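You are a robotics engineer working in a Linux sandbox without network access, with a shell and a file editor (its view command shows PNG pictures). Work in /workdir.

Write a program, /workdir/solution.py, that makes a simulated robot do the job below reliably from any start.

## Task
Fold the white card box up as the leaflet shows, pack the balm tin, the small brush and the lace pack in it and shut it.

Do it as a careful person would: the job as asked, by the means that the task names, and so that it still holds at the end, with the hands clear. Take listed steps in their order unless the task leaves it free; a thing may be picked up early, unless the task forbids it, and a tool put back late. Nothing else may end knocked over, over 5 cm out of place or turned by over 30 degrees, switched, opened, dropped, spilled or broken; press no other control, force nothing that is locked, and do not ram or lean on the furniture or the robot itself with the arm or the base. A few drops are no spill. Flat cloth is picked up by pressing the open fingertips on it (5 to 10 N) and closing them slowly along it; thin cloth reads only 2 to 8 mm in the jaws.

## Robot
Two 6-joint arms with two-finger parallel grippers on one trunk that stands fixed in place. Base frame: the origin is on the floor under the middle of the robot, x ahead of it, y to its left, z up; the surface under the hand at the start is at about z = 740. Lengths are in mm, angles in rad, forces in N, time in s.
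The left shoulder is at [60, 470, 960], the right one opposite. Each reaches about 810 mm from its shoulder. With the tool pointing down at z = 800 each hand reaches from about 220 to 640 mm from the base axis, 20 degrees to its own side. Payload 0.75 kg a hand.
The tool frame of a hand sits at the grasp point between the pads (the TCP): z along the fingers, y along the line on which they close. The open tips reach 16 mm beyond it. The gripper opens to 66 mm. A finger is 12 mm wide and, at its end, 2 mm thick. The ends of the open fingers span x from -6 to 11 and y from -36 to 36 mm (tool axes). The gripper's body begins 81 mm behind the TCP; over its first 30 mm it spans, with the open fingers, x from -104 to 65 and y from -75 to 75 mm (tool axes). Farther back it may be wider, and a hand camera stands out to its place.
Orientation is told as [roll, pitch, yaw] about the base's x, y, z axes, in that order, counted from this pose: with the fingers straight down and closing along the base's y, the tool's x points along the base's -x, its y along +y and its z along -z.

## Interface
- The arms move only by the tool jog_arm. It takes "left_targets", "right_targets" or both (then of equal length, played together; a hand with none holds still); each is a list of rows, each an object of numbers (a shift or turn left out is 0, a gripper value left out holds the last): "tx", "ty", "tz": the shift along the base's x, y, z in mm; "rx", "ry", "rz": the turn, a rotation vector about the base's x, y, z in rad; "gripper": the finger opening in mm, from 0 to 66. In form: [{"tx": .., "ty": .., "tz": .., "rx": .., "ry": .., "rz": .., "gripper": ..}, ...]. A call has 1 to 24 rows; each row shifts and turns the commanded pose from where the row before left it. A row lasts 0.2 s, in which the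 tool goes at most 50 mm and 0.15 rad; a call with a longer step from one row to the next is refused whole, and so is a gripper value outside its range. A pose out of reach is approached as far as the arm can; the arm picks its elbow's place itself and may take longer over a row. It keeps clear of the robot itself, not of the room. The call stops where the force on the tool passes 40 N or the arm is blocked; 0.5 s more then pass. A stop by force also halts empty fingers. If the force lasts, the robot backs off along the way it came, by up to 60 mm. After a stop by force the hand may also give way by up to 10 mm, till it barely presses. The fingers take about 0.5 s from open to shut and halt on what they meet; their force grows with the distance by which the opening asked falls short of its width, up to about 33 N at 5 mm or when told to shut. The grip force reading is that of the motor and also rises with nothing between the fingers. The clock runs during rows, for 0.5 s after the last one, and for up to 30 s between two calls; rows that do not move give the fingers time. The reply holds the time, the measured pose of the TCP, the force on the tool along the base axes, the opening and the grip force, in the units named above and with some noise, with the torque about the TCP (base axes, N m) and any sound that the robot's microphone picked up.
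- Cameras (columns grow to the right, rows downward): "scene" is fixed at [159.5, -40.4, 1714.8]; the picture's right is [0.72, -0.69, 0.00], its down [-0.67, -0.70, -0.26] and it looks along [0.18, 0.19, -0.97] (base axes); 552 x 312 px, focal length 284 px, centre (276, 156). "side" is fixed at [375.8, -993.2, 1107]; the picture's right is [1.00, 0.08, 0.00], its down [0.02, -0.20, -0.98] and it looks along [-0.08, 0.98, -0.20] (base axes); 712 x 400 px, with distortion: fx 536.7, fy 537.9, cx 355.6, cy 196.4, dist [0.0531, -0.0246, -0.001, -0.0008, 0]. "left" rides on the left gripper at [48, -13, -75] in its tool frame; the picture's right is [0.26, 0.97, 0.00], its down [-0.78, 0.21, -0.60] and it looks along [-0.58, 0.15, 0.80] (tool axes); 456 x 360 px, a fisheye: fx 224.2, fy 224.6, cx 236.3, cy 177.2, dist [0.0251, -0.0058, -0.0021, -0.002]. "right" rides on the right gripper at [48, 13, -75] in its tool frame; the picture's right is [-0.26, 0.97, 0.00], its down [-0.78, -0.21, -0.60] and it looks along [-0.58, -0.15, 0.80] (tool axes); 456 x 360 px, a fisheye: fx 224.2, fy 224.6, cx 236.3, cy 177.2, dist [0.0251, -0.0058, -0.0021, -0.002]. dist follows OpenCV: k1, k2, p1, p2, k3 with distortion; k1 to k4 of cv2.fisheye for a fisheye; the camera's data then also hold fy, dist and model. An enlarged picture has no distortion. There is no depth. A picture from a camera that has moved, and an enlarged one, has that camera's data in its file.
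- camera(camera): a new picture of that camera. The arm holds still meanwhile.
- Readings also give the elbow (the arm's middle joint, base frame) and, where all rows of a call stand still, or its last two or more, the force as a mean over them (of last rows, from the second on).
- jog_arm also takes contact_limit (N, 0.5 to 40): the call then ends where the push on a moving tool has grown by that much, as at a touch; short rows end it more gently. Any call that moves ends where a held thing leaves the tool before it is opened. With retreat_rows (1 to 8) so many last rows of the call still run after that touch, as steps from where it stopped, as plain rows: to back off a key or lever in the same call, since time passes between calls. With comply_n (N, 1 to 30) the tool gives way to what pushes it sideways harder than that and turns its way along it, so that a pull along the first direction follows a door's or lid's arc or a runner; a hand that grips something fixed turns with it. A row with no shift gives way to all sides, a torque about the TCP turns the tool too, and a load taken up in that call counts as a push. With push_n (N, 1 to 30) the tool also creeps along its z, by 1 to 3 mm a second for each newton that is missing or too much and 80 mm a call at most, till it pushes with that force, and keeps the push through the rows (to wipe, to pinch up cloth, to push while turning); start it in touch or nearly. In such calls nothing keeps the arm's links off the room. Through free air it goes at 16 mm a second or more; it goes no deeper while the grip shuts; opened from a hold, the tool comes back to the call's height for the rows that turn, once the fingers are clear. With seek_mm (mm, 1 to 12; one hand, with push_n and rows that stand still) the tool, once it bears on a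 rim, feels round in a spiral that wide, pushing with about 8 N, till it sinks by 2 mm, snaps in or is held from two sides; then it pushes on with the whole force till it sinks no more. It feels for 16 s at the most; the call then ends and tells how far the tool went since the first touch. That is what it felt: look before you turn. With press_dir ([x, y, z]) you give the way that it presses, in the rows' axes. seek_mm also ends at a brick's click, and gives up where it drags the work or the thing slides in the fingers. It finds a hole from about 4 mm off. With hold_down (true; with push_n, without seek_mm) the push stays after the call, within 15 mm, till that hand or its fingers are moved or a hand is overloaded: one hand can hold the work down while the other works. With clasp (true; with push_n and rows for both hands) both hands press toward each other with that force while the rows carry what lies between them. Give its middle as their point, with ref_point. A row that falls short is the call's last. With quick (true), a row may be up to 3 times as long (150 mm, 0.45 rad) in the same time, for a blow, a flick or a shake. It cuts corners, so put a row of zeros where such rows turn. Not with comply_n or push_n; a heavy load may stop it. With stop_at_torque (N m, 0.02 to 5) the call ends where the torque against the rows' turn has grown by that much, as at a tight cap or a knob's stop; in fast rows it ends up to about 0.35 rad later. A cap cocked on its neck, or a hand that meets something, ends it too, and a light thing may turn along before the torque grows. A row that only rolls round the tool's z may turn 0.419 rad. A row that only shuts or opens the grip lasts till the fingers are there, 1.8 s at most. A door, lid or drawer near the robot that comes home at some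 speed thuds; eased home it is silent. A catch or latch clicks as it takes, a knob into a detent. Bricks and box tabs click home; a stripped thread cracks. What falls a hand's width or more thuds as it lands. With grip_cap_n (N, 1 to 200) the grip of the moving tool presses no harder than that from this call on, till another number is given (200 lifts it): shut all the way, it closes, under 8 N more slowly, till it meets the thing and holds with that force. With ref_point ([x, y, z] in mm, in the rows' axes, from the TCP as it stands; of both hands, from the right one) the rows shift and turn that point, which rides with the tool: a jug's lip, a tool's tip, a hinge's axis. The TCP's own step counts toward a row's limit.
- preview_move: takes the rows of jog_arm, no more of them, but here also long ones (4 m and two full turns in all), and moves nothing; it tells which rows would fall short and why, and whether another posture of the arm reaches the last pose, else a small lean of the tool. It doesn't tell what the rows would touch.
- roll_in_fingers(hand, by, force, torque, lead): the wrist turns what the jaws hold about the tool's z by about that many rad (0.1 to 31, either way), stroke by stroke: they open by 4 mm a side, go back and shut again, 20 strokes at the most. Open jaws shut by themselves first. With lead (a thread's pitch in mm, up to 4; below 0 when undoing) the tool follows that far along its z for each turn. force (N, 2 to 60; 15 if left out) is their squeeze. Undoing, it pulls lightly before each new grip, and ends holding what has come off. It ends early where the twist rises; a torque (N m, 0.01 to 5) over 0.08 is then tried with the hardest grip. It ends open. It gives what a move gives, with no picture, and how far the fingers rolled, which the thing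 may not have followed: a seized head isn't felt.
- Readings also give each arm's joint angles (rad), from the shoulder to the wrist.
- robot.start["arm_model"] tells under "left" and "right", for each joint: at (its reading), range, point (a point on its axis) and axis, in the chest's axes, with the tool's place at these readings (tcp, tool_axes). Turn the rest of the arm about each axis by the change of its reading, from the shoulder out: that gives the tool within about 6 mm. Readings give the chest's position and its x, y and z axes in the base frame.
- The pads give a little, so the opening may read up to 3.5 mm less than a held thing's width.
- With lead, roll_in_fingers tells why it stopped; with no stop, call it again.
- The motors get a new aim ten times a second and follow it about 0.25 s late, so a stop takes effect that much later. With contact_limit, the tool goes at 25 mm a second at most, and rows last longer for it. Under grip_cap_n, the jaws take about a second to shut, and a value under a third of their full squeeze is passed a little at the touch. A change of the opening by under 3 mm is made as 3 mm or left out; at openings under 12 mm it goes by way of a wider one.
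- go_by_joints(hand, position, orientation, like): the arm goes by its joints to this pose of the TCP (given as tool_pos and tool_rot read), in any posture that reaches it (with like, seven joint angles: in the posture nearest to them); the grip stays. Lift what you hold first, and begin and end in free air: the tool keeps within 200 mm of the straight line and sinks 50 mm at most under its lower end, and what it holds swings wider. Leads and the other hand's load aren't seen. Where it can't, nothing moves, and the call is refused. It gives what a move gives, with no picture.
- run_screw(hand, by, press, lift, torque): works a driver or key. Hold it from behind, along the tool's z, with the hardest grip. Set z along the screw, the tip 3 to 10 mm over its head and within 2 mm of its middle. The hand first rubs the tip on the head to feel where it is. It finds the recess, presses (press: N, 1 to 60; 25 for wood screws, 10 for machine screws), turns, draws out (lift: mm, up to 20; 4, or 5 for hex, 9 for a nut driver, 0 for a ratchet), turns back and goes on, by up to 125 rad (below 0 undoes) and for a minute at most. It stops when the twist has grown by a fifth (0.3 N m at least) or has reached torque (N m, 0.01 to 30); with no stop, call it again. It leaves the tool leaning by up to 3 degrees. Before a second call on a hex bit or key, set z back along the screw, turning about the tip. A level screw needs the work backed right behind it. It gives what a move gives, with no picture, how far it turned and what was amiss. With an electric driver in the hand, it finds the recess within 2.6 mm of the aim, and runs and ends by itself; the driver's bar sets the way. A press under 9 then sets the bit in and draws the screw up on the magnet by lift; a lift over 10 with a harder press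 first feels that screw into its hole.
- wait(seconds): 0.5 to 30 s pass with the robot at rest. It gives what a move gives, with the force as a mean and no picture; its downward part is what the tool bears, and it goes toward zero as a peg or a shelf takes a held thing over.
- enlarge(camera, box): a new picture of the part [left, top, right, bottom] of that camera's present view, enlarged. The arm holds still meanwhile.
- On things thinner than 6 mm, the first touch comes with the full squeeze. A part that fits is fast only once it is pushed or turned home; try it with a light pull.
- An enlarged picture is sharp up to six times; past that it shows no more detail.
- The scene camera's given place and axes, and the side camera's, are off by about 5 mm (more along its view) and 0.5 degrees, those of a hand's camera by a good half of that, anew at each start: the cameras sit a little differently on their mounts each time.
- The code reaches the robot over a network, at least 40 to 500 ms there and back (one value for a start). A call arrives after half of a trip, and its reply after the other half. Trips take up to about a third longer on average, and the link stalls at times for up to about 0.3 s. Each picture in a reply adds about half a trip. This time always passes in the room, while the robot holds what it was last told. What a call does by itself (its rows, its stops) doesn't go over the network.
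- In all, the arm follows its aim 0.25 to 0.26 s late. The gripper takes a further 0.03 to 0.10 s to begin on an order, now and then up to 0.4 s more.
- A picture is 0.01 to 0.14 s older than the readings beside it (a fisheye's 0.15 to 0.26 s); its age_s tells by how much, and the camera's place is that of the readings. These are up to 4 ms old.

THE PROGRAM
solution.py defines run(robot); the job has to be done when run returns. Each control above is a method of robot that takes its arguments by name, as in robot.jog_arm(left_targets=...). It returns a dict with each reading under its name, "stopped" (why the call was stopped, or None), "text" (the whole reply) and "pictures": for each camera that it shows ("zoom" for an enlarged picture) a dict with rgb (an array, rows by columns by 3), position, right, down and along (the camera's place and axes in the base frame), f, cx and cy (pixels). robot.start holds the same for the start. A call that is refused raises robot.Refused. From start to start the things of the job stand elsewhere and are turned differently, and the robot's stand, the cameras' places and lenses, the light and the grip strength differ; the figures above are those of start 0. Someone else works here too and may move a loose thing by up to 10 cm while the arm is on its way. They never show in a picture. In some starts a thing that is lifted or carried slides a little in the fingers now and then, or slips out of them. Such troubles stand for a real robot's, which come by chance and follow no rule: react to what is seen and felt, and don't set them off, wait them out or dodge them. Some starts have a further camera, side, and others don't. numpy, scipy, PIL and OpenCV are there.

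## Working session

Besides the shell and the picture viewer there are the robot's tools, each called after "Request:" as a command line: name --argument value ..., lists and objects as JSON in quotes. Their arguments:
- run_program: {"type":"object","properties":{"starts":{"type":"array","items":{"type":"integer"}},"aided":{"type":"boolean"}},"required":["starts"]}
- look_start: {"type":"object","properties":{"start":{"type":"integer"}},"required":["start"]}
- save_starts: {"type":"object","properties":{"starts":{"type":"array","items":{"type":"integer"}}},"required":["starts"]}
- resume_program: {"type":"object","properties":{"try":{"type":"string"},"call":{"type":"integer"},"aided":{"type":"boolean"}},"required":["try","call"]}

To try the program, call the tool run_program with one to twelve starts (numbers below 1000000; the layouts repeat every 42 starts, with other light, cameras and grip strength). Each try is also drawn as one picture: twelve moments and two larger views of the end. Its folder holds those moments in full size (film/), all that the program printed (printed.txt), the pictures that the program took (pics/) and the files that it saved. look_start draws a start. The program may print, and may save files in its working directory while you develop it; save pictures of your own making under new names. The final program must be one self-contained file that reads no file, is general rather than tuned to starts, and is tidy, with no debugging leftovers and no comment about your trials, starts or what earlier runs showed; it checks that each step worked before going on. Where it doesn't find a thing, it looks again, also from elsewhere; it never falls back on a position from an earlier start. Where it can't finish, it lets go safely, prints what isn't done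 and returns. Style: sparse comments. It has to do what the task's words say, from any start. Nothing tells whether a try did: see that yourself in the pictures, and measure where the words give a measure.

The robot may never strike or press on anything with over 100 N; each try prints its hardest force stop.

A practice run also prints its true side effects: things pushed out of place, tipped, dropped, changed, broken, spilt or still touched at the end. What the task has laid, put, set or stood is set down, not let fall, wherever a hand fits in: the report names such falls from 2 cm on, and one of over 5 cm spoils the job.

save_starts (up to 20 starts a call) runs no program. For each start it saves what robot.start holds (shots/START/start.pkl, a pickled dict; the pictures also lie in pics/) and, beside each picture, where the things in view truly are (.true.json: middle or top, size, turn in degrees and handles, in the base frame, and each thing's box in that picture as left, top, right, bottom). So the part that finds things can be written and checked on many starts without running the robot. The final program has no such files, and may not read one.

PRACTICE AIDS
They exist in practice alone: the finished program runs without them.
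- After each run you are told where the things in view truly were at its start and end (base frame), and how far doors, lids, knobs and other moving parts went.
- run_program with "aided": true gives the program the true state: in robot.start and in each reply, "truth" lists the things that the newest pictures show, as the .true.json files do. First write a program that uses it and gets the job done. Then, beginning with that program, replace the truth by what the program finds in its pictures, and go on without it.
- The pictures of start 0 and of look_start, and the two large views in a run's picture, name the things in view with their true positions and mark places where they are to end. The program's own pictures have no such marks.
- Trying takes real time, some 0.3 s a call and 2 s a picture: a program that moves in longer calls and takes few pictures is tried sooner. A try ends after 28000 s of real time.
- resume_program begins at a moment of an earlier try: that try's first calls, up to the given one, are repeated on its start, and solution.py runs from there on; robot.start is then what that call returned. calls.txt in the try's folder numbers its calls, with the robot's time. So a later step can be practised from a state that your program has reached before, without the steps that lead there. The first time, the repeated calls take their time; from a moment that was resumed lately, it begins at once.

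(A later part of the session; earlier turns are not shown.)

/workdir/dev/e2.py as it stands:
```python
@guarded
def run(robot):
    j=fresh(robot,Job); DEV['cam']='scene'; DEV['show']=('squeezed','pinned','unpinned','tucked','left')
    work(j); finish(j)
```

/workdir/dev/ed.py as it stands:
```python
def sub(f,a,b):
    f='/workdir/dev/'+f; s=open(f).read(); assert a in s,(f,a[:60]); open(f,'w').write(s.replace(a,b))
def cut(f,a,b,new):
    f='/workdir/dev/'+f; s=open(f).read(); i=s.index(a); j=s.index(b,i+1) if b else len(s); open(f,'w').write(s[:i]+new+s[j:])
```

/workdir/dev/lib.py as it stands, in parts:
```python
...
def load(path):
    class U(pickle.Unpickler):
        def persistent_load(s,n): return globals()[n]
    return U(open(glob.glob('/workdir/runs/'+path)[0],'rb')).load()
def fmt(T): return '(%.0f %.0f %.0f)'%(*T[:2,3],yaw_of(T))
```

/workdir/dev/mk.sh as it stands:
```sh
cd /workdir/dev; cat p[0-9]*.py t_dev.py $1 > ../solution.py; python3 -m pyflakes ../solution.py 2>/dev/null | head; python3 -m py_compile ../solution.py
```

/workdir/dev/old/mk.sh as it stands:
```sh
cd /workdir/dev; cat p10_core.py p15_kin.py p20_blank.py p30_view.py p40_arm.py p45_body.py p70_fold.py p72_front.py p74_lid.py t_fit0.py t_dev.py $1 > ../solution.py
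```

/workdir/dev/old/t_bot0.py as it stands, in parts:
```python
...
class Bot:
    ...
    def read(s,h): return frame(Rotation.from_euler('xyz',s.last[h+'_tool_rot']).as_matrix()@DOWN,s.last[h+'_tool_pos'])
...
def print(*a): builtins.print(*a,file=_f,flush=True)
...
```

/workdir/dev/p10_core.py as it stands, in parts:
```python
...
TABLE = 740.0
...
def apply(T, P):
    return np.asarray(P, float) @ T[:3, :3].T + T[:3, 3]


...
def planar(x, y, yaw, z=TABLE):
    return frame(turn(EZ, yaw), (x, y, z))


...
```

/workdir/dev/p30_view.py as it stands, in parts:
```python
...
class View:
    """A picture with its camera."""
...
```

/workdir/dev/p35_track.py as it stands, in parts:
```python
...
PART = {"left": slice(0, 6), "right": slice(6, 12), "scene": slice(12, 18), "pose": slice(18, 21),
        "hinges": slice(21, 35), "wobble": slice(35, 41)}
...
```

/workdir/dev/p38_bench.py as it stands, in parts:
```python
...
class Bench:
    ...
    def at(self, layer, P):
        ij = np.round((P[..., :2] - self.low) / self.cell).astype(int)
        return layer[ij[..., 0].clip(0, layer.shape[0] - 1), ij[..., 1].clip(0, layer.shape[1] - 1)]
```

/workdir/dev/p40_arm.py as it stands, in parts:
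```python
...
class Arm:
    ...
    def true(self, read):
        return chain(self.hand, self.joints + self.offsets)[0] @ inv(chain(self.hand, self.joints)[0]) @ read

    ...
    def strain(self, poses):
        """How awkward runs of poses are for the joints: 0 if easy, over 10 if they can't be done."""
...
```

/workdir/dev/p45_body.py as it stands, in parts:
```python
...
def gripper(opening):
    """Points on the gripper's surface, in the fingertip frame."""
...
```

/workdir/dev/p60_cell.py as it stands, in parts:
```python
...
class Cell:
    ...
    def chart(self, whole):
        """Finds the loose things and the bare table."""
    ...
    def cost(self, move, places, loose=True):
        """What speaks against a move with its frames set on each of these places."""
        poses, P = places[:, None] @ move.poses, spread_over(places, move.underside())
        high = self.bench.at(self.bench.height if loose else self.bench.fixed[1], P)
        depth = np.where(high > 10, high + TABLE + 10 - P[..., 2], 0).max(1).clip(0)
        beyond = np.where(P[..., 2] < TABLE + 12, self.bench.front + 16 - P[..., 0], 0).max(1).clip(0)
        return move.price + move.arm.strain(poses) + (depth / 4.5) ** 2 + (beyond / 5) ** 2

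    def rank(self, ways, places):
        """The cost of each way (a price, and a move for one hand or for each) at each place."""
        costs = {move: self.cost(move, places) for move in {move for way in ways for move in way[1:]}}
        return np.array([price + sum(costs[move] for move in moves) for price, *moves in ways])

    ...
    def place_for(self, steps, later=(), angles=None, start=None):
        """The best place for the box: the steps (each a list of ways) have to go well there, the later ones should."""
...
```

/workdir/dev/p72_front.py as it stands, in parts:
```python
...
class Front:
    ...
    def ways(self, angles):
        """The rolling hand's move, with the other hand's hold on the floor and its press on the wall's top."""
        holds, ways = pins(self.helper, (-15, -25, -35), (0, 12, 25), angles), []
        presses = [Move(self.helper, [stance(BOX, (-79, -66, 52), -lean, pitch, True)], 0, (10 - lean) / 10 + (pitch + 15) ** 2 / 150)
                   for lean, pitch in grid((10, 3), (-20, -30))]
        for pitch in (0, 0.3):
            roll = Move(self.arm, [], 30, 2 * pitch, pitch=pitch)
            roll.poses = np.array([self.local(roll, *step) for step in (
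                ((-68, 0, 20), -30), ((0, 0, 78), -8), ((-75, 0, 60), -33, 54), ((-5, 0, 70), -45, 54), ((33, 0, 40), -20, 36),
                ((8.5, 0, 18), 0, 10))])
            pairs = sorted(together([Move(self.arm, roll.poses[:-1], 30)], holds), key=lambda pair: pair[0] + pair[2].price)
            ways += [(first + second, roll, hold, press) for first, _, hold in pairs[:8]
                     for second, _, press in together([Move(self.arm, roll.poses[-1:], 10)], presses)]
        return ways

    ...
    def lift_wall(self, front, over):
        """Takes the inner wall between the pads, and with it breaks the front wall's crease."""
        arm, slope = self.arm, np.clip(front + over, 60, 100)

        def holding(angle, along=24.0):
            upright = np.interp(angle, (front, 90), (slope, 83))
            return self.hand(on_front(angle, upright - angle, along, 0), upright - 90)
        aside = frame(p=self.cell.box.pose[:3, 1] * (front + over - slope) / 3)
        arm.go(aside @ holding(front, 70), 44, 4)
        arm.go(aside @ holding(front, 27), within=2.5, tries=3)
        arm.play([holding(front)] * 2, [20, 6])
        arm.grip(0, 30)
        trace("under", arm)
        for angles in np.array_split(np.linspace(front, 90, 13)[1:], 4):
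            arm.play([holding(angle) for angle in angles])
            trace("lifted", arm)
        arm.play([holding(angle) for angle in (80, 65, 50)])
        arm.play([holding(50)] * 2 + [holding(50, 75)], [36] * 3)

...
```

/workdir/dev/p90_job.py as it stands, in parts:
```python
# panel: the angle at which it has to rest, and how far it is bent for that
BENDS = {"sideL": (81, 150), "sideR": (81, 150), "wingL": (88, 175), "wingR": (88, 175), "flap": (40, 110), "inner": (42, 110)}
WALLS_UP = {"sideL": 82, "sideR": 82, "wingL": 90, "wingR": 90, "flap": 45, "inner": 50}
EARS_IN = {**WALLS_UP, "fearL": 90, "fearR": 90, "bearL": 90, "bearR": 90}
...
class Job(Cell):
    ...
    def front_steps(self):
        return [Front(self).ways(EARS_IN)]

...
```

```bash
cd /workdir/dev; cat lib.py; cat p38_bench.py p40_arm.py p45_body.py; sh mk.sh e2.py; cat > d14.py <<'E'
exec(open('lib.py').read())
for run in sys.argv[1:]:
    j=load(run+'/mark_cal.pkl')['job']; L=pickle.load(open(f'/workdir/runs/{run}/log.pkl','rb')); t=time.time(); j.loose=[]
    for a in j.arms: a.offsets=j.box.x[PART[a.hand]]
    whole=[r for n,r in L[:60] if n=='camera' and 'scene' in r['pictures']][1]; j.chart(View(whole['pictures']['scene']))
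    front=j.front_steps(); place=planar(380,250,-10,741.5)
    place=j.place_for(front,[],EARS_IN,place); w=front[0][j.rank(front[0],place[None]).argmin()]
    print(run,'front',j.bench.front,fmt(place),'%.1f'%j.rank(front[0],place[None]).min(), w[0])
    for m in w[1:]:
        print(' ',m.arm.hand,'price %.1f strain %.1f cost %.1f'%(m.price,m.arm.strain(place[None,None]@m.poses)[0],j.cost(m,place[None])[0]))
        for T in m.poses:
            P=apply(place@T,gripper(m.opening)); h=j.bench.at(j.bench.height,P); c=np.where(h>30,P[:,2]-TABLE-h,99); k=c.argmin()
            print('    ',T[:3,3],'clear %.0f'%c[k],P[k],h[k],'strain %.1f'%m.arm.strain((place@T)[None,None])[0])
E
python3 d14.py 055_start3
```

```text
import glob,pickle,sys,time,json,os
os.makedirs('/tmp/w',exist_ok=True); sys.path.insert(0,'/workdir/dev'); os.chdir('/tmp/w')
for f in sorted(glob.glob('/workdir/dev/p[0-9]*.py'))+['/workdir/dev/t_dev.py','/workdir/dev/t_draw.py']: exec(compile(open(f).read(),f,'exec'))
from mont import mont
say=print; Tracker.update=_update
class FakeArm(Arm):
    def __init__(s,hand,offsets=np.zeros(6)): s.hand=hand; s.clicks=0; s.offsets=offsets
    def note(s,r): Arm.note(s,{**r,'text':''})
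FL,FR=FakeArm('left'),FakeArm('right')
def truth(s):
    T={}
    for f in glob.glob(f'/workdir/shots/{s}/pics/*.true.json'):
        for t in json.load(open(f))['things']: T[t['name']]=t
    return T
def load(path):
    class U(pickle.Unpickler):
        def persistent_load(s,n): return globals()[n]
    return U(open(glob.glob('/workdir/runs/'+path)[0],'rb')).load()
def fmt(T): return '(%.0f %.0f %.0f)'%(*T[:2,3],yaw_of(T))
# name: length, width and height; then the length, width, bottom and top of what stands out in a picture
THINGS = {"lace pack": ((85, 36, 19), (85, 36, 0, 19)), "small brush": ((100, 32, 20), (95, 28, 8, 19)),
          "balm tin": ((52, 52, 20), (52, 52, 0, 20))}


def outline_of(name, length, width):
    if name == "balm tin":
        return np.array([(np.cos(a), np.sin(a)) for a in np.arange(20) * np.pi / 10]) * length / 2
    return np.array([(-1, -1), (1, -1), (1, 1), (-1, 1)]) * vec(length, width) / 2


def footprint(name, pose):
    return apply(pose, np.pad(outline_of(name, *THINGS[name][0][:2]), ((0, 0), (0, 1))))


def card_polygons(pose, angles):
    return [apply(pose @ F, [(*p, 0) for p in PANELS[n][3]]) for n, F in zip(NAMES, panel_frames(angles))]


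def ramp(x, none, full):
    return ((x - none) / (full - none)).clip(0, 1)


class Patch:
    """A picture laid flat on the table's plane, with what stands out from the ground's colour."""

    def __init__(self, view, camera, low, high, cell):
        self.eye, self.low, self.cell = camera[:3, 3], vec(*low), cell
        self.xy = np.stack(np.meshgrid(*[np.arange(a, b, cell) for a, b in zip(low, high)], indexing="ij"), -1)
        uv = view.pixel(apply(inv(camera), np.dstack([self.xy, np.full(self.xy.shape[:2], TABLE)])))
        colour = sample(view.colour, uv)
        self.known = view.inside(uv, 1) & (sample(view.fingers(), uv) == 0)
        self.grey = colour.mean(-1)
        self.hue = np.log(colour + 6) @ np.array([[-1, -0.5], [0, 1], [1, -0.5]])

    def mask(self, polygons, grow=0.0):
        """The cells that these solids hide."""
        out = np.zeros(self.known.shape, np.uint8)
        for P in polygons:
            flat = self.eye[:2] + (P[:, :2] - self.eye[:2]) * (self.eye[2] - TABLE) / (self.eye[2] - P[:, 2:])
            cv2.fillConvexPoly(out, cv2.convexHull(np.round((flat - self.low)[:, ::-1] / self.cell * 16).astype(np.int32)), 1, shift=4)
        return cv2.dilate(out, disc(grow / self.cell)) > 0

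    def on_table(self, ground):
        """Takes the wood's colour from the given cells; notes what speaks for each thing within and against it around."""
        cool, green = np.moveaxis(self.hue - np.median(self.hue[ground & self.known], 0), -1, 0)
        level = cv2.morphologyEx(cv2.blur(self.grey, (3, 3)), cv2.MORPH_CLOSE, disc(26 / self.cell))
        dark, blue = ramp(self.grey / (level + 1), 0.82, 0.52), ramp(cool, 0.47, 0.57) * (green < 0.04)
        tinted = ramp(np.hypot(np.where(cool > 0, cool, cool / 2), green), 0.13, 0.27)
        self.green, self.busy = ramp(green, 0.1, 0.2) * (cool > 0.2), np.maximum(tinted, dark)
        self.cues = {"lace pack": (blue, tinted), "balm tin": (self.busy * (1 - blue), self.busy),
                     "small brush": (np.maximum(dark * (1 - blue) * (1 - self.green), ramp(cool, -0.13, -0.23)), self.busy)}

    def on_card(self, ground):
        """The same inside the box, where shade tells nothing."""
        cool, green = np.moveaxis(cv2.blur(self.hue, (3, 3)) - np.median(self.hue[ground & self.known], 0), -1, 0)
        rim = ramp(self.grey / (cv2.morphologyEx(self.grey, cv2.MORPH_OPEN, disc(4 / self.cell)) + 1), 1.15, 1.3)
        blue, warm = ramp(cool, 0.22, 0.36), ramp(cool, -0.14, -0.26)
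        tin = np.maximum(ramp(cv2.blur(green, (5, 5)), 0.03, 0.07), rim) * (1 - blue) * (1 - warm)
        self.cues = {"lace pack": (blue, blue), "small brush": (warm, warm), "balm tin": (tin, tin)}

    def solid(self, name, pose):
        length, width, bottom, top = THINGS[name][1]
        return apply(pose, [(*p, z) for p in outline_of(name, length, width) for z in (bottom, top)])

    def match(self, name, near, yaws, reach):
        """The best place for a thing's outline within reach of a point, and how well it fits there (up to 1)."""
        fill, round_it = self.cues[name]
        fill = cv2.morphologyEx(fill.astype(np.float32), cv2.MORPH_CLOSE, disc(3.5 / self.cell))
        fill, round_it = np.where(self.known, fill, 0.4), np.where(self.known, round_it, 0.15)
        i, j = np.round((near[:2] - self.low) / self.cell).astype(int)
        half, best = int(75 / self.cell), (-np.inf,)
        for yaw in yaws[:1] if name == "balm tin" else yaws:
            shape = [self.solid(name, planar(*self.xy[i, j], yaw))]
            inner, outer = (np.pad(self.mask(shape, grow), half)[i:i + 2 * half + 1, j:j + 2 * half + 1] for grow in (0, 7))
            ring = outer & ~inner
            score = cv2.filter2D(fill, -1, inner / inner.sum()) - cv2.filter2D(round_it, -1, ring / ring.sum())
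            score[np.linalg.norm(self.xy - near[:2], axis=-1) > reach] = -1
            best = max(best, (score.max(), *self.xy[np.unravel_index(score.argmax(), score.shape)], yaw))
        return planar(*best[1:]), best[0]

    def find(self, name, near, reach):
        pose, _ = self.match(name, near, np.arange(0, 180, 10.0), reach)
        return self.match(name, pose[:3, 3], yaw_of(pose) + np.arange(-8, 8.1, 2), 12)


class Bench:
    """Where the table is bare, and how high the things on and round it may stand."""

    def __init__(self, patch, movable):
        self.low, self.cell = patch.low, patch.cell
        bare = ((patch.busy < 0.6) & patch.known | movable).astype(np.uint8)
        bare = cv2.morphologyEx(cv2.morphologyEx(bare, cv2.MORPH_CLOSE, disc(1)), cv2.MORPH_OPEN, disc(2))
        parts = cv2.connectedComponents(bare)[1]
        bare = parts == np.bincount(parts[movable & (parts > 0)]).argmax()
        x, y = patch.xy[..., 0], patch.xy[..., 1]
        middle = abs(y[0] - 150) < 350
        self.front = np.median(x[bare.argmax(0), 0][middle])
        self.end = np.percentile(y[0, -1 - bare[:, ::-1].argmax(1)][bare.any(1)], 90)
        bare = np.where(x < self.front + 20, (x > 190) & (y < self.end), bare)
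        inward, outward = (cv2.distanceTransform(m.astype(np.uint8), cv2.DIST_L2, 5) for m in (bare, ~bare))
        self.room = (inward - outward) * self.cell
        flat = bare | (cv2.blur(patch.green, (9, 9)) > 0.3)
        girth = cv2.dilate(cv2.distanceTransform((~flat).astype(np.uint8), cv2.DIST_L2, 5), disc(24 / self.cell)) * self.cell
        height = np.where(flat, 0, np.where(girth < 30, 60, 45 + 1.3 * girth))
        height = np.where(x < 195, 100 * (x < 175), np.where(y > self.end + 10, 900, height.clip(0, 280)))
        self.height = cv2.blur(cv2.dilate(height.astype(np.float32), disc(14 / self.cell)), (3, 3))
        self.fixed = self.room, self.height

    def clutter(self, outlines):
        """Counts these low things among the obstacles, in place of those given before."""
        free = np.ones(self.room.shape, np.uint8)
        for P in outlines:
            cv2.fillConvexPoly(free, np.round((P[:, :2] - self.low)[:, ::-1] / self.cell).astype(np.int32), 0)
        far = cv2.distanceTransform(free, cv2.DIST_L2, 5).clip(0, 999) * self.cell
        self.room, self.height = np.minimum(self.fixed[0], far), np.maximum(self.fixed[1], 22 * (far < 10))

    def at(self, layer, P):
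        ij = np.round((P[..., :2] - self.low) / self.cell).astype(int)
        return layer[ij[..., 0].clip(0, layer.shape[0] - 1), ij[..., 1].clip(0, layer.shape[1] - 1)]


def stance(K, at, lean=0.0, pitch=0.0, flip=False, side=0.0):
    """Fingertip frame, closing along K's x and leaning toward it; the point side mm along the jaws is put at at."""
    R = turn(EY, lean) @ turn(EX, pitch) @ turn(EZ, -90) @ DOWN
    return K @ frame(R @ turn(EZ, 180 * flip), vec(*at) - side * R[:, 1])


class Arm:
    """One arm. Its poses are frames midway between the fingertips, with the joints' offsets taken out."""

    def __init__(self, robot, hand, offsets):
        self.robot, self.hand, self.offsets, self.clicks = robot, hand, offsets, 0
        self.note(robot.start)
        self.lens = self.mount = self.other = None

    def note(self, reply):
        def get(key):
            return np.array(reply[f"{self.hand}_{key}"], float)
        self.read = frame(Rotation.from_euler("xyz", get("tool_rot")).as_matrix() @ DOWN, get("tool_pos"))
        self.joints = get("joint angles")[[0, 1, 3, 4, 5, 6]]
        self.force, self.torque = get("ft_force"), get("wrist_torque")
        self.width, self.squeeze = float(get("width")), float(get("grasp_force"))
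        self.clicks += reply["text"].partition("heard")[2].split("\n")[0].count("click")

    def true(self, read):
        return chain(self.hand, self.joints + self.offsets)[0] @ inv(chain(self.hand, self.joints)[0]) @ read

    @property
    def pose(self):
        return self.true(self.read) @ TIP

    def solve(self, T):
        return joints_for(self.hand, T @ inv(TIP))

    def raw(self, T, near):
        """What the readings tell when the fingertips are at T, and the joints' true angles there."""
        q = nearest_wrist(self.solve(T), near)
        return chain(self.hand, q - self.offsets)[0] @ inv(chain(self.hand, q)[0]) @ T @ inv(TIP), q

    def picture(self):
        return View(self.robot.camera(camera=self.hand)["pictures"][self.hand])

    def send(self, rows, **options):
        for i in range(0, len(rows), 24):
            reply = self.robot.jog_arm(**{self.hand + "_targets": rows[i:i + 24]}, **options)
            self.note(reply)
            self.other.note(reply)
            if reply["stopped"]:
                return False
        return True

    def play(self, poses, grips=None, start=None, step=38.0, swing=7.0, **options):
        """Through these poses in one go, counted from start (else from where the hand is)."""
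        A, rows = self.pose if start is None else start, []
        P, q = self.raw(A, self.joints)
        for i, B in enumerate(poses):
            far, angle = gap(A, B)
            count = int(max(far / step, angle / swing)) + 1
            for k in range(count):
                Q, q = self.raw(between(A, B, (k + 1) / count), q)
                move = np.r_[Q[:3, 3] - P[:3, 3], log_rot(Q[:3, :3] @ P[:3, :3].T)]
                parts = int(max(np.linalg.norm(move[:3]) / 49, np.linalg.norm(move[3:]) / 0.148)) + 1
                row = dict(zip(("tx", "ty", "tz", "rx", "ry", "rz"), map(float, move / parts)))
                if grips is not None and grips[i] is not None:
                    row["gripper"] = float(np.clip(grips[i], 0, 66))
                rows, P = rows + [row] * parts, Q
            A = B
        return self.send(rows, **options)

    def go(self, T, grip=None, within=1.5, tries=4, **options):
        """To a pose in free air, correcting till it is there."""
        T, stops = self.tipped(T, 594), 0
        for _ in range(tries):
            stops += not self.play([T], [grip], **options)
            if stops > 1:
                return False
            far, angle = gap(self.pose, T)
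            if far < within and angle < within / 2:
                break
        return gap(self.pose, T)[0] < max(8, within)

    def loaded(self):
        return self.width > 8 and self.squeeze > 5

    def nudge(self, by, grip=None, **options):
        return self.play([frame(p=by) @ self.pose], [grip], **options)

    def grip(self, width, cap=200):
        return self.send([{"gripper": float(width)}], grip_cap_n=cap)

    def tipped(self, T, span=562.0):
        """T, leant toward the shoulder about its fingertips as far as the reach asks for."""
        axis = unit(np.cross(T[:3, 3] - SHOULDER[self.hand], EZ))
        for angle in range(0, 50, 2):
            leant = about(turn(axis, angle), T[:3, 3]) @ T
            if np.linalg.norm(apply(leant, -216 * EZ) - SHOULDER[self.hand]) < span:
                break
        return leant

    def strain(self, poses):
        """How awkward runs of poses are for the joints: 0 if easy, over 10 if they can't be done."""
        poses = np.asarray(poses)
        q = self.solve(poses)
        q[..., 3::2] = np.unwrap(q[..., 3::2], axis=-2)
        room = np.minimum(q - JOINT_LOW, JOINT_HIGH - q).min((-1, -2))
        span = np.linalg.norm(poses[..., :3, 3] - 216 * poses[..., :3, 2] - SHOULDER[self.hand], axis=-1).max(-1)
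        worst = np.max([(0.35 - room) / 0.3, (0.45 - q[..., 4].min(-1)) / 0.4, (span - 555) / 45], 0)
        return 10 * worst.clip(0) ** 2

    def travel(self, T, grip=None, height=TABLE + 130, within=4.0):
        """Up, across by the joints' way, and down to T."""
        first, top = (self.tipped(raised(P, max(0, height - P[2, 3])), 590) for P in (self.pose, T))
        poses = [first]
        start, end = nearest_wrist(self.solve(poses[0]), self.joints), self.solve(top)
        count = int(abs(end - start).max() / 0.35) + 1
        for k in range(1, count):
            R = chain(self.hand, start + (end - start) * k / count)[0][:3, :3]
            poses.append(frame(R, between(poses[0], top, k / count)[:3, 3]))
        self.play(poses + [top], [None] + [grip] * len(poses))
        if gap(self.pose, top)[0] > 30 and not self.go(top, grip, 15):
            raise Stuck(f"the {self.hand} arm is held up on its way")
        return self.go(T, grip, within)

    def press(self, force, most=50.0, over=None):
        """Down in small steps till the reading has that force; with a frame given, the tips are kept over it."""
        while self.force[2] < force and most > 0:
            step = float(np.clip((force + 1 - self.force[2]) / (4 if self.force[2] < 7 else 6), 0.7, 4.0))
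            most -= step
            x, y = (0, 0) if over is None else ((over - self.pose)[:2, 3] / 2).clip(-1.5, 1.5)
            if not self.send([{"tx": float(x), "ty": float(y), "tz": -step}]):
                return False
        if self.force[2] > force + 7:
            self.send([{"tz": float(self.force[2] - force - 3) / 6}])
        return most > 0

    def slide(self, T, force):
        """Along the table to T, keeping up the press."""
        for _ in range(int(gap(self.pose, T)[0] / 25 + gap(self.pose, T)[1] / 8) + 4):
            far, angle = gap(self.pose, T)
            if far < 3 and angle < 1.5:
                break
            B = between(self.pose, T, 1 / max(1, far / 25, angle / 8))
            B[2, 3] = self.pose[2, 3] + np.clip((self.force[2] - force) / 4, -2, 3)
            if not self.play([B], step=9, swing=3):
                return False
        return True


def block(x, y, h, step=14.0):
    axes = [np.linspace(a, b, int(np.ceil((b - a) / step)) + 1) for a, b in (x, y, (-h[1], -h[0]))]
    P = np.stack(np.meshgrid(*axes), -1).reshape(-1, 3)
    return P[((P == P.min(0)) | (P == P.max(0))).any(1)]


BODY = np.vstack([block((-30, 30), (-75, 75), (97, 121)), block((-112, -30), (-24, 24), (106, 158)),
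                  block((30, 68), (-36, 36), (76, 120)), block((-36, 36), (-36, 36), (121, 250), 20)])


def gripper(opening):
    """Points on the gripper's surface, in the fingertip frame."""
    h = np.arange(0, 97, 8.0)
    wide, thick = np.interp(h, (0, 20, 62), (5, 10, 30)), np.interp(h, (0, 62), (2, 26))
    fingers = [np.stack([a * wide, b * (opening / 2 + c * thick), -h], 1)
               for a in (-1, 0, 1) for b in (-1, 1) for c in (0, 1)]
    return np.vstack(fingers + [BODY])


def clearance(P, Q):
    return cKDTree(P).query(Q)[0].min()


055_start3 front 196.0 (335 105 -18) 13.6 3.538646386903581
  right price 0.0 strain 4.3 cost 7.0
     [  56.  -139.5   20. ] clear -4 [ 352.8 -118.5  796.4] 60.0 strain 2.0
     [ 56.  -71.5  78. ] clear 99 [366.3   4.  817.4] 0.0 strain 0.0
     [  56.  -169.1   45.3] clear -2 [ 337.9 -118.   797.6] 60.0 strain 2.6
     [ 56.  -95.6  50.9] clear 8 [ 349.7 -128.2  808. ] 60.0 strain 2.4
     [ 56.  -55.4  33.8] clear 99 [371.5  20.  770.2] 0.0 strain 0.0
     [ 56. -68.  18.] clear 99 [367.4   7.2 759.5] 0.0 strain 4.3
  left price 2.5 strain 0.0 cost 2.5
     [-35.   25.    1.5] clear 99 [339.5 135.  742. ] 0.0 strain 0.0
  left price 0.2 strain 0.3 cost 0.5
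     [-79. -66.  52.] clear 20 [174.8 152.2 860.1] 100.0 strain 0.3
```

```bash
cd /workdir; grep -h -E "front est|^inner|^flap" runs/055_start*/out.txt | cut -c1-170; python3 - <<'E'
import glob,json
ys=[]
for s in sorted(int(p.split('/')[-1]) for p in glob.glob('/workdir/shots/*')):
    T={}
    for f in glob.glob(f'/workdir/shots/{s}/pics/*.true.json'):
        for t in json.load(open(f))['things']: T[t['name']]=t
    d=[t['centre'] for n,t in T.items() if 'dauber' in n]
    if d: ys.append((round(max(c[1] for c in d)),round(min(c[0] for c in d)),s))
print(sorted(ys,reverse=True))
E
```

```text
flap #956 -0 9 20 33 54 #1040 f1 p0.0 (377 255 -4) (377 225 -4)
inner #1043 0 12/15 19 28 32 41 59 #1193 f0 p0.0 (377 225 -4) (383 283 -5)
#1461 front est -0 58 sideL=84 fearL=82 | 335 39 741 0 0
#1474 front est 43 24 front=42 inner=25 sideL=82 fearL=86 | 337 38 741 1 0
#1582 front est 52 112 front=52 top=37 inner=74 sideR=82 fearR=87 sideL=84 fearL=86 | 331 85 741 -28 0
flap #844 0 10/7 22 35/32 54/58 #919 f1 p0.0 (416 241 21) (426 208 20)
inner #935 -1 -0 17/14 20 28 34 56 #1066 f0 p0.0 (422 208 -45) (472 241 -44)
#1328 front est -1 57 fearL=81 | 354 23 741 -7 0
#1343 front est 40 25 front=42 inner=23 fearR=87 fearL=87 | 359 23 741 -5 0
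flap #1022 -0 7 14 31 49 #1091 f1 p0.0 (362 197 19) (392 145 21)
inner #1104 0 12 20 27 38 57 #1235 f0 p0.0 (366 148 -19) (376 187 -18)
#1473 front est 0 55 sideL=82 | 323 105 741 -8 0
#1487 front est 35 36 front=43 inner=20 | 325 105 741 -7 0
flap #989 -2 9 22 31 43 #1075 f1 p0.0 (399 381 -3) (387 319 -2)
inner #1078 0 14 22 30 36 51 #1185 f0 p0.0 (388 318 -2) (380 375 -0)
#1447 front est 4 45 sideL=83 fearL=85 | 385 13 741 -27 0
#1461 front est 36 30 front=43 inner=16 fearL=88 | 387 11 741 -27 0
[(-185, 420, 6), (-185, 320, 5), (-185, 320, 1), (-185, 270, 20), (-235, 370, 39), (-235, 370, 36), (-235, 370, 29), (-235, 370, 17), (-235, 370, 16), (-235, 270, 35), (-235, 270, 31), (-235, 270, 8), (-285, 420, 37), (-285, 420, 28), (-285, 370, 30), (-285, 370, 26), (-285, 370, 24), (-285, 320, 34), (-285, 320, 32), (-285, 320, 27), (-285, 320, 25), (-285, 320, 23), (-285, 320, 13), (-285, 320, 10), (-285, 320, 7)]
```

```bash
cd /workdir/dev; cat p70_fold.py
```

```text
# name: where along the crease the fingers work, heading toward the parent, width of the panel
CREASES = {"sideL": ((-91.5, 0), 0, 49.5), "sideR": ((91.5, 0), 180, 49.5), "inner": ((0, -123.5), 90, 51.5),
           "flap": ((0, 253.6), -90, 40.4), "wingL": ((-87.2, 200), 0, 41.3), "wingR": ((87.2, 200), 180, 41.3)}
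MOST_LEAN = 38.0
SWEEP = [(0, 46, -7), (9, 42, -7), (17, 37, -7), (24, 30, -7), (31, 22, -6)]


def on_panel(reach, angle):
    return vec(-reach * np.cos(np.radians(angle)), 0, reach * np.sin(np.radians(angle)))


class Pinch:
    """Bends a panel with one hand: one tip pins the parent while the other finger carries the panel up and over."""

    def __init__(self, cell, name):
        at, heading, self.width = CREASES[name]
        self.cell, self.name, self.crease, self.failed = cell, name, planar(*at, heading, 0), []

    @property
    def angle(self):
        return self.cell.box.angles[self.name]

    def ways(self):
        moves = []
        for flip, pitch in grid((0, 1), (0, -0.5, 0.5)):
            poses = [stance(self.crease, (pin, 0, 3), lean, lean * pitch, flip, opening / 2)
                     for pin, lean, opening in ((62 - self.width, 0, 66), (25, 20, 55), (38, MOST_LEAN, 30))]
            looks_away = poses[0][:2, 0] @ unit(vec(0, 60) - poses[0][:2, 3])
            price = 0.4 * (1 + looks_away) + 2 * abs(pitch) + self.failed.count((flip, pitch))
            moves.append(Move(self.cell.left, poses, 66, price, flip=flip, pitch=pitch))
        return alone(moves)

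    def hand(self, pin, z, lean, opening):
        return self.cell.box.pose @ stance(self.crease, (pin, 0, z), lean, max(lean, 0) * self.move.pitch, self.move.flip, opening / 2)

    def lift(self, attempt):
        """The first bend of a flat panel, whose edge only friction carries."""
        arm, pin, lean = self.move.arm, 62 - self.width, -2.7
        cap, push, force = 20, (6, 12)[attempt % 2], 21
        arm.go(self.hand(pin, 7, lean, 66), within=1.2)
        arm.press(force)
        arm.grip(0, cap)
        trace("gripped", arm)
        opening = arm.width
        arm.play([self.hand(pin + push * share, 0, to, opening) for share, to in ((0.5, 3), (1, 14), (1, 26), (1, 40))],
                 start=self.hand(pin, 0, lean, opening), swing=7.5)
        trace("lifted", arm)
        return pin, 40, opening

    def bend(self, peak):
        arm, width, angle = self.move.arm, self.width, self.angle
        pin, lean, planned = np.clip(59.5 + on_panel(width, angle)[0], 62.0 - width, 46.0), 2.0, 66.0

        def opening_at(lean, panel):
            across = np.radians(panel - lean)
            reach = width if panel - lean < 90 else pin * np.sin(np.radians(lean)) / np.sin(across)
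            return pin * np.cos(np.radians(lean)) + reach * np.cos(across) + 1
        arm.go(self.hand(pin, 7, lean, 66), within=1.2)
        arm.press(17)
        for _ in range(20):
            opening = arm.width
            touching = arm.squeeze > 5 or opening < opening_at(lean, max(angle, lean) + 6) - 4
            sliding = opening < opening_at(lean, 55 + lean)
            ease = np.clip((arm.force[2] - (24 if sliding else 20)) / 5, -2, 2)
            to = min(MOST_LEAN, lean + 7) if touching else lean
            asked = max(opening - 6, opening_at(MOST_LEAN, min(peak, 155)))
            expected = opening - 2 if arm.squeeze > 5 and not sliding else asked
            arm.play([self.hand(pin, ease, to, expected)], [asked], start=self.hand(pin, 0, lean, planned), swing=3.6,
                     grip_cap_n=22 if sliding else 11)
            done = lean == MOST_LEAN and arm.width > opening - 1.5
            lean, planned = to, expected
            trace("tilted", arm)
            if done:
                break
        trace("peak", arm)
        if peak > 160 and pin > width and arm.width < opening_at(MOST_LEAN, 125):
            arm.play([self.hand(pin, 0, 8, planned)], start=self.hand(pin, 0, lean, planned), swing=3.6, grip_cap_n=30)
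            trace("flattened", arm)
            arm.play([self.hand(pin, 0, lean, planned)], start=self.hand(pin, 0, 8, planned))
        return pin, lean, planned

    def let_go(self, pin, lean, planned):
        openings = list(np.arange(66, self.move.arm.width, -5.0)[::-1]) or [66]
        poses = [self.hand(pin, 1.5 + 6 * (k / len(openings)) ** 2, lean * (1 - 0.7 * k / len(openings)), w) for k, w in enumerate(openings)]
        self.move.arm.play(poses, openings, start=self.hand(pin, 0, lean, planned))
        self.move.arm.play([self.hand(pin, 65, 0, 66)])

    def fold(self, wanted, peak, later, rounds=30):
        """Bends again and again till the panel rests at the wanted angle; tells the angle reached."""
        cell, before, stalls = self.cell, None, 0
        cell.ready_for([self.ways()], later, 2.5)
        for attempt in range(rounds + 1):
            self.move, = cell.choose(self.ways())
            cell.inspect(self.move.arm, self.name, [stance(self.crease, (x, 0, 100), flip=self.move.flip) @ frame(p=60 * EX) for x in (55, -60)])
            note_round(self, attempt)
            first = self.angle
            if before is not None:
                stalls = stalls + 1 if first < before + 2.5 else 0
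            if first >= wanted - min(3, 1.5 * stalls) or attempt == rounds:
                return first
            if before is not None and stalls > 1 + (first < 9):
                self.failed.append((self.move.flip, self.move.pitch))
            before = None
            if cell.ready_for([self.ways()], later, 4):
                continue
            self.move.arm.play([self.hand(60 + on_panel(self.width, first)[0], z, 0, 66) for z in (95, on_panel(self.width, first)[2] + 25)])
            self.let_go(*(self.lift(attempt) if first < 9 else self.bend(peak)))
            before, peak = first, peak + 4 * (first > wanted - 15)
            cell.box.moved(8, 2.5)
            cell.box.expect(self.name, min(first + 14, wanted), 16)


class Ear:
    """Starts an ear with the flat of a finger; then sweeps it in while the other finger backs the side wall."""

    def __init__(self, cell, name):
        self.cell, self.name, self.wall = cell, name, "side" + name[-1]
        self.side, self.end = (1 if name[-1] == "R" else -1), (1 if name[0] == "b" else -1)

    def local(self, pitch, flip, along, inner, outer, z=27.0, wall=82.0):
        """The fingers so far along the wall from the ear's crease, and so far inside it."""
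        x = self.side * (91.5 - on_panel(38, wall)[0] - (inner + outer) / 2)
        return stance(BOX, (x, self.end * (68.2 - along) + 10 * np.tan(np.radians(pitch)), z), 0, pitch, flip)

    def hand(self, along, inner, outer, z=27.0):
        box = self.cell.box
        return box.pose @ self.local(self.move.pitch, self.move.flip, along, inner, outer, z, box.angles[self.wall])

    def follow(self, steps):
        self.move.arm.play([self.hand(*step) for step in steps], [step[1] - step[2] for step in steps], grip_cap_n=25)

    def ways(self, angles):
        arm = self.cell.left if self.end > 0 else self.cell.right
        sweeps = [Move(arm, [self.local(pitch, flip, *at) for at in ((-46, 26, -14), (-10, 72, 42), (31, 22, -6))], 30,
                       (pitch / 20) ** 2, pitch=pitch, flip=flip) for pitch, flip in grid(-self.end * vec(0, 12, 24), (0, 1))]
        return together(sweeps, pins(arm.other, (0, -25 * self.side), (-10, -25, -98) if self.end > 0 else (20, 35, 50), angles))

    def lower(self, along, inner, outer, z=27.0):
        arm = self.move.arm
        arm.play([self.hand(along, inner, outer, 85)], [inner - outer])
        arm.go(self.hand(along, inner, outer, 58), within=3)
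        arm.go(self.hand(along, inner, outer, z), within=2, tries=3)

    def start(self, first):
        """A low push keeps the wall from leaning in, which would jam the ear on the panel under it."""
        def pushing(angle):
            along, _, outer = on_panel(46, angle) + on_panel(8, angle - 90) * EX
            return along, outer + np.interp(angle, (0, 40), (42, 28)), outer, 18
        self.lower(*pushing(first - 19))
        for angles in ((first, first + 10, first + 20), (40, 50, 60), (70, 80, 90)):
            self.follow([pushing(angle) for angle in angles])
            trace("started", self.move.arm)
        self.follow([pushing(angle) for angle in (70, 50, 30)])
        self.move.arm.nudge(55 * EZ)

    def sweep(self, first, shut):
        def circling(angle):
            along, _, inner = on_panel(46, angle) + (-9, 0, np.interp(angle - first, (0, 25), (-8, 2)))
            return along, inner, min(inner, -8)
        arm = self.move.arm
        self.lower(*circling(first - 12))
        self.follow([circling(angle) for angle in np.arange(first - 2, 91, 7)])
        self.follow(SWEEP)
        arm.go(self.hand(*SWEEP[-1]), within=2.5, tries=2)
        trace("swept", arm)
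        arm.play([self.hand(31, shut - 2, -2)] * 3, [shut] * 3, grip_cap_n=16)
        trace("shut", arm)
        self.follow(SWEEP[::-1] + [(-12, 44, -8)])
        arm.nudge(50 * EZ)

    def fold(self, wanted, later, rounds=7):
        cell, box, shut, pin = self.cell, self.cell.box, 15.0, None
        for attempt in range(rounds + 1):
            if pin is None:
                cell.ready_for([self.ways(box.angles)], later, 3 * attempt)
                self.move, pin = cell.choose(self.ways(box.angles))
                cell.park(self.move.arm)
                cell.pin(pin)
                pinned = box.pose
            cell.hover(self.move.arm, self.local(self.move.pitch, self.move.flip, 0, 20, -8, 102) @ frame(p=40 * EX))
            first = box.angles[self.name]
            say(now(), "ear", self.name, attempt, "est %.0f true %.0f" % (first, TRUE["ang"][self.name]), self.move.pitch, self.move.flip, changes())
            if first >= wanted or attempt == rounds:
                break
            if not cell.holding(pin) or gap(pinned, box.pose)[0] > 20:
                cell.unpin(pin)
                pin = None
            elif first < 28:
                self.start(first)
            else:
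                self.sweep(first, shut)
                shut = max(6, shut - 3)
            box.moved(6, 2.5)
            box.expect(self.name, 55, 30)
            box.shaken([self.wall], 4)
        if pin is not None:
            cell.unpin(pin)
```

```bash
cd /workdir/dev; python3 - <<'E'
exec(open('/workdir/dev/ed.py').read())
sub('p72_front.py','np.clip(front + over, 60, 100)','np.clip(front + over, 66, 100)')
sub('p72_front.py','((-68, 0, 20), -30), ((0, 0, 78), -8), ((-75, 0, 60), -33, 54)','((-66, 0, 22), -24), ((0, 0, 78), -8), ((-74, 0, 62), -33, 54)')
sub('p90_job.py','"inner": (42, 110)','"inner": (46, 110)')
E
python3 d14.py 055_start3; sh mk.sh e2.py
```

```text
055_start3 front 196.0 (335 75 0) 12.4 3.538646386903581
  right price 0.0 strain 4.5 cost 5.9
     [  56.  -137.5   22. ] clear -1 [ 418.1 -120.6  798.9] 60.0 strain 0.0
     [ 56.  -71.5  78. ] clear 99 [396.  -11.4 817.4] 0.0 strain 0.1
     [  56.  -168.1   47.3] clear -0 [ 375.3 -135.2  799.6] 60.0 strain 0.0
     [ 56.  -95.6  50.9] clear 8 [ 421.  -142.2  808. ] 60.0 strain 0.0
     [ 56.  -55.4  33.8] clear 99 [396.    5.5 770.2] 0.0 strain 0.0
     [ 56. -68.  18.] clear 99 [396.   -8.  759.5] 0.0 strain 4.5
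  left price 2.5 strain 0.0 cost 2.5
     [-35.   25.    1.5] clear 99 [330.  104.9 742. ] 0.0 strain 0.0
  left price 0.2 strain 0.3 cost 0.4
     [-79. -66.  52.] clear 20 [168.1  70.4 860.1] 100.0 strain 0.3
```

Request:
run_program --starts '[1,3,6,8,16,0,5,7,9,20,28,35]' --aided true

```text
start 1: the program ran to its end; ended at 2337 s after 1849 calls; force stops 3, the hardest at 40 N; side effects: none; picture: runs/056_start1/film.png
truly, at the start (base frame, mm): white card box middle [421.0, 274.0, 741.0], turned -14.0 degrees; balm tin middle [288.0, 50.0, 750.0], turned -9.0 degrees; white card box inside top [421.0, 276.0, 743.0], turned -14.0 degrees; small brush middle [399.0, 11.0, 750.0], turned 126.0 degrees; lace pack middle [598.0, 92.0, 749.0], turned -6.0 degrees; blue cream dauber middle [320.0, -185.0, 769.0], turned -90.0 degrees; black cream dauber middle [395.0, -185.0, 769.0], turned -90.0 degrees; white card box inner wall middle [384.0, 127.0, 741.0], turned to 0.0 degrees (shut 90.0, open 0.0); white cream dauber middle [470.0, -185.0, 769.0], turned -90.0 degrees; white card box back wall middle [444.0, 368.0, 741.0], turned to -0.0 degrees (shut 90.0, open 0.0); white card box left back ear middle [331.0, 395.0, 741.0], turned to 0.0 degrees (shut 90.0, open 0.0); white card box lid middle [466.0, 456.0, 741.0], turned to 0.0 degrees (shut 90.0, open 0.0); white card box left lid wing middle [364.0, 484.0, 741.0], turned to 0.0 degrees (shut 90.0, open 0.0); white card box wall top middle [391.0, 154.0, 741.0], turned to -0.0 degrees (shut 90.0, open 0.0); brown cream jar middle [320.0, -255.0, 760.0], turned -90.0 degrees; white cream jar middle [395.0, -255.0, 760.0], turned -90.0 degrees
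truly, at the end (base frame, mm): white card box middle [351.0, 27.0, 741.0], turned 3.0 degrees; balm tin middle [399.0, 41.0, 753.0], turned -77.0 degrees; white card box inside top [351.0, 29.0, 743.0], turned 3.0 degrees; small brush middle [329.0, 4.0, 753.0], turned 4.0 degrees; lace pack middle [318.0, 54.0, 752.0], turned -178.0 degrees; brown cream jar middle [320.0, -255.0, 760.0], turned -90.0 degrees; white cream jar middle [395.0, -255.0, 760.0], turned -90.0 degrees
truly, parts that move: white card box inner wall turns from 90 (shut) to 0 (open) degrees: 0 at the start, -3.6 to 125 on the way, 100.9 at the end; white card box back wall turns from 90 (shut) to 0 (open) degrees: -0 at the start, -1 to 90.5 on the way, 87.5 at the end; white card box left back ear turns from 90 (shut) to 0 (open) degrees: 0 at the start, -18 to 167.9 on the way, 89.6 at the end; white card box lid turns from 90 (shut) to 0 (open) degrees: 0 at the start, -0.8 to 93.9 on the way, 93.9 at the end; white card box left lid wing turns from 90 (shut) to 0 (open) degrees: 0 at the start, 0 to 172 on the way, 93.4 at the end; white card box wall top turns from 90 (shut) to 0 (open) degrees: -0 at the start, -2.4 to 80.2 on the way, 78.1 at the end; white card box front wall turns from 90 (shut) to 0 (open) degrees: -0 at the start, -0.2 to 91.5 on the way, 89.5 at the end; white card box right front ear turns from 90 (shut) to 0 (open) degrees: -0 at the start, -10.5 to 167.2 on the way, 89.6 at the end
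The box is folded, packed and shut.

start 3: the program ran to its end; ended at 2557 s after 1664 calls; force stops 2, the hardest at 40 N; side effects: none; picture: runs/056_start3/film.png
truly, at the start (base frame, mm): white card box middle [316.0, 292.0, 741.0], turned 9.0 degrees; balm tin middle [581.0, 108.0, 750.0], turned 166.0 degrees; white card box inside top [316.0, 294.0, 743.0], turned 9.0 degrees; small brush middle [306.0, -41.0, 750.0], turned -138.0 degrees; lace pack middle [473.0, 85.0, 749.0], turned -113.0 degrees; white card box back wall middle [302.0, 387.0, 741.0], turned to -0.0 degrees (shut 90.0, open 0.0); white card box right back ear middle [416.0, 404.0, 741.0], turned to 0.0 degrees (shut 90.0, open 0.0); white card box lid middle [288.0, 477.0, 741.0], turned to -0.0 degrees (shut 90.0, open 0.0); white card box right lid wing middle [392.0, 496.0, 741.0], turned to 0.0 degrees (shut 90.0, open 0.0); white card box right side middle [431.0, 310.0, 741.0], turned to 0.0 degrees (shut 90.0, open 0.0); white card box left back ear middle [187.0, 369.0, 741.0], turned to 0.0 degrees (shut 90.0, open 0.0); box leaflet middle [638.0, 381.0, 873.0], turned -93.0 degrees; white card box lid flap middle [275.0, 563.0, 741.0], turned to 0.0 degrees (shut 90.0, open 0.0); white card box left lid wing middle [183.0, 464.0, 741.0], turned to 0.0 degrees (shut 90.0, open 0.0); white card box left side middle [201.0, 275.0, 741.0], turned to 0.0 degrees (shut 90.0, open 0.0); white card box front wall middle [331.0, 197.0, 741.0], turned to -0.0 degrees (shut 90.0, open 0.0)
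truly, at the end (base frame, mm): white card box middle [300.0, -11.0, 741.0], turned -3.0 degrees; balm tin middle [581.0, 108.0, 750.0], turned 166.0 degrees; white card box inside top [300.0, -9.0, 743.0], turned -3.0 degrees; small brush middle [278.0, -31.0, 753.0], turned 176.0 degrees; lace pack middle [271.0, 18.0, 752.0], turned -4.0 degrees; white card box lid flap middle [313.0, 221.0, 856.0], turned to 36.5 degrees (shut 90.0, open 0.0); white card box left lid wing middle [225.0, 157.0, 816.0], turned to 96.3 degrees (shut 90.0, open 0.0); brown cream jar middle [270.0, -205.0, 760.0], turned -90.0 degrees; white card box lid middle [310.0, 160.0, 799.0], turned to 10.7 degrees (shut 90.0, open 0.0); white cream jar middle [345.0, -205.0, 760.0], turned -90.0 degrees
truly, parts that move: white card box back wall turns from 90 (shut) to 0 (open) degrees: -0 at the start, -1.5 to 72.7 on the way, 23.9 at the end; white card box right back ear turns from 90 (shut) to 0 (open) degrees: 0 at the start, -7.8 to 167.5 on the way, 89.3 at the end; white card box lid turns from 90 (shut) to 0 (open) degrees: -0 at the start, -0.3 to 33 on the way, 10.7 at the end; white card box right lid wing turns from 90 (shut) to 0 (open) degrees: 0 at the start, 0 to 167.1 on the way, 92.9 at the end; white card box right side turns from 90 (shut) to 0 (open) degrees: 0 at the start, 0 to 137.8 on the way, 90.1 at the end; white card box left back ear turns from 90 (shut) to 0 (open) degrees: 0 at the start, -15.7 to 166 on the way, 88.7 at the end; white card box lid flap turns from 90 (shut) to 0 (open) degrees: 0 at the start, 0 to 96.2 on the way, 36.5 at the end; white card box left lid wing turns from 90 (shut) to 0 (open) degrees: 0 at the start, 0 to 172 on the way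, 96.3 at the end
Stopped: the balm tin can't be picked up. Not done: pack the tin, the brush and the laces; shut the box.

start 6: the program ran to its end; ended at 2323 s after 1911 calls; force stops 2, the hardest at 40 N; side effects: none; picture: runs/056_start6/film.png
truly, at the start (base frame, mm): white card box middle [459.0, 330.0, 741.0], turned 29.0 degrees; balm tin middle [435.0, -10.0, 750.0], turned 101.0 degrees; white card box inside top [458.0, 332.0, 743.0], turned 29.0 degrees; small brush middle [556.0, 62.0, 750.0], turned -171.0 degrees; lace pack middle [609.0, -91.0, 749.0], turned -70.0 degrees; white card box back wall middle [412.0, 415.0, 741.0], turned to -0.0 degrees (shut 90.0, open 0.0); white card box front wall middle [505.0, 246.0, 741.0], turned to -0.0 degrees (shut 90.0, open 0.0); white card box right side middle [561.0, 386.0, 741.0], turned to 0.0 degrees (shut 90.0, open 0.0); blue cream dauber middle [420.0, -185.0, 769.0], turned -90.0 degrees; white card box wall top middle [518.0, 221.0, 741.0], turned to -0.0 degrees (shut 90.0, open 0.0); white card box left side middle [357.0, 275.0, 741.0], turned to 0.0 degrees (shut 90.0, open 0.0); white card box right back ear middle [514.0, 470.0, 741.0], turned to 0.0 degrees (shut 90.0, open 0.0); white card box right front ear middle [607.0, 301.0, 741.0], turned to -0.0 degrees (shut 90.0, open 0.0); white card box inner wall middle [531.0, 197.0, 741.0], turned to 0.0 degrees (shut 90.0, open 0.0); white card box left back ear middle [311.0, 359.0, 741.0], turned to 0.0 degrees (shut 90.0, open 0.0); white card box left front ear middle [404.0, 189.0, 741.0], turned to -0.0 degrees (shut 90.0, open 0.0)
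truly, at the end (base frame, mm): white card box middle [359.0, -3.0, 741.0], turned 4.0 degrees; balm tin middle [409.0, 15.0, 753.0], turned 65.0 degrees; white card box inside top [359.0, -1.0, 743.0], turned 4.0 degrees; small brush middle [332.0, -32.0, 758.0], turned 174.0 degrees; lace pack middle [322.0, 31.0, 752.0], turned -170.0 degrees; white card box lid flap middle [341.0, 234.0, 845.0], turned to 47.2 degrees (shut 90.0, open 0.0); white card box left lid wing middle [261.0, 158.0, 811.0], turned to 95.0 degrees (shut 90.0, open 0.0); brown cream jar middle [420.0, -255.0, 760.0], turned -90.0 degrees; white card box lid middle [346.0, 171.0, 794.0], turned to 5.5 degrees (shut 90.0, open 0.0)
truly, parts that move: white card box back wall turns from 90 (shut) to 0 (open) degrees: -0 at the start, -1.7 to 74.9 on the way, 23.6 at the end; white card box front wall turns from 90 (shut) to 0 (open) degrees: -0 at the start, -0.3 to 91.2 on the way, 89.5 at the end; white card box right side turns from 90 (shut) to 0 (open) degrees: 0 at the start, 0 to 138.3 on the way, 88.7 at the end; white card box wall top turns from 90 (shut) to 0 (open) degrees: -0 at the start, -2.1 to 80.3 on the way, 79 at the end; white card box left side turns from 90 (shut) to 0 (open) degrees: 0 at the start, 0 to 143.9 on the way, 89.5 at the end; white card box right back ear turns from 90 (shut) to 0 (open) degrees: 0 at the start, -7.7 to 171.6 on the way, 89.9 at the end; white card box right front ear turns from 90 (shut) to 0 (open) degrees: -0 at the start, -7.7 to 170.9 on the way, 89.6 at the end; white card box inner wall turns from 90 (shut) to 0 (open) degrees: 0 at the start, -1.9 to 124 on the way, 100 at the end
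Stopped: the small brush can't be picked up. Not done: pack the tin, the brush and the laces; shut the box.

start 8: the program ran to its end; ended at 2465 s after 2052 calls; force stops 8, the hardest at 42 N; side effects: none; picture: runs/056_start8/film.png
truly, at the start (base frame, mm): white card box middle [373.0, 204.0, 741.0], turned 13.0 degrees; balm tin middle [289.0, -35.0, 750.0], turned -163.0 degrees; white card box inside top [372.0, 206.0, 743.0], turned 13.0 degrees; small brush middle [415.0, -77.0, 750.0], turned 0.0 degrees; lace pack middle [523.0, -78.0, 749.0], turned 55.0 degrees; white card box front wall middle [395.0, 111.0, 741.0], turned to -0.0 degrees (shut 90.0, open 0.0); white card box back wall middle [350.0, 298.0, 741.0], turned to -0.0 degrees (shut 90.0, open 0.0); white card box left side middle [260.0, 178.0, 741.0], turned to 0.0 degrees (shut 90.0, open 0.0); white card box right side middle [486.0, 231.0, 741.0], turned to 0.0 degrees (shut 90.0, open 0.0); white card box wall top middle [401.0, 84.0, 741.0], turned to -0.0 degrees (shut 90.0, open 0.0); blue cream dauber middle [270.0, -235.0, 769.0], turned -90.0 degrees; white card box left front ear middle [282.0, 83.0, 741.0], turned to -0.0 degrees (shut 90.0, open 0.0); white card box left back ear middle [238.0, 271.0, 741.0], turned to 0.0 degrees (shut 90.0, open 0.0); white card box inner wall middle [408.0, 57.0, 741.0], turned to -0.0 degrees (shut 90.0, open 0.0); black cream dauber middle [345.0, -235.0, 769.0], turned -90.0 degrees; white card box right front ear middle [508.0, 137.0, 741.0], turned to -0.0 degrees (shut 90.0, open 0.0)
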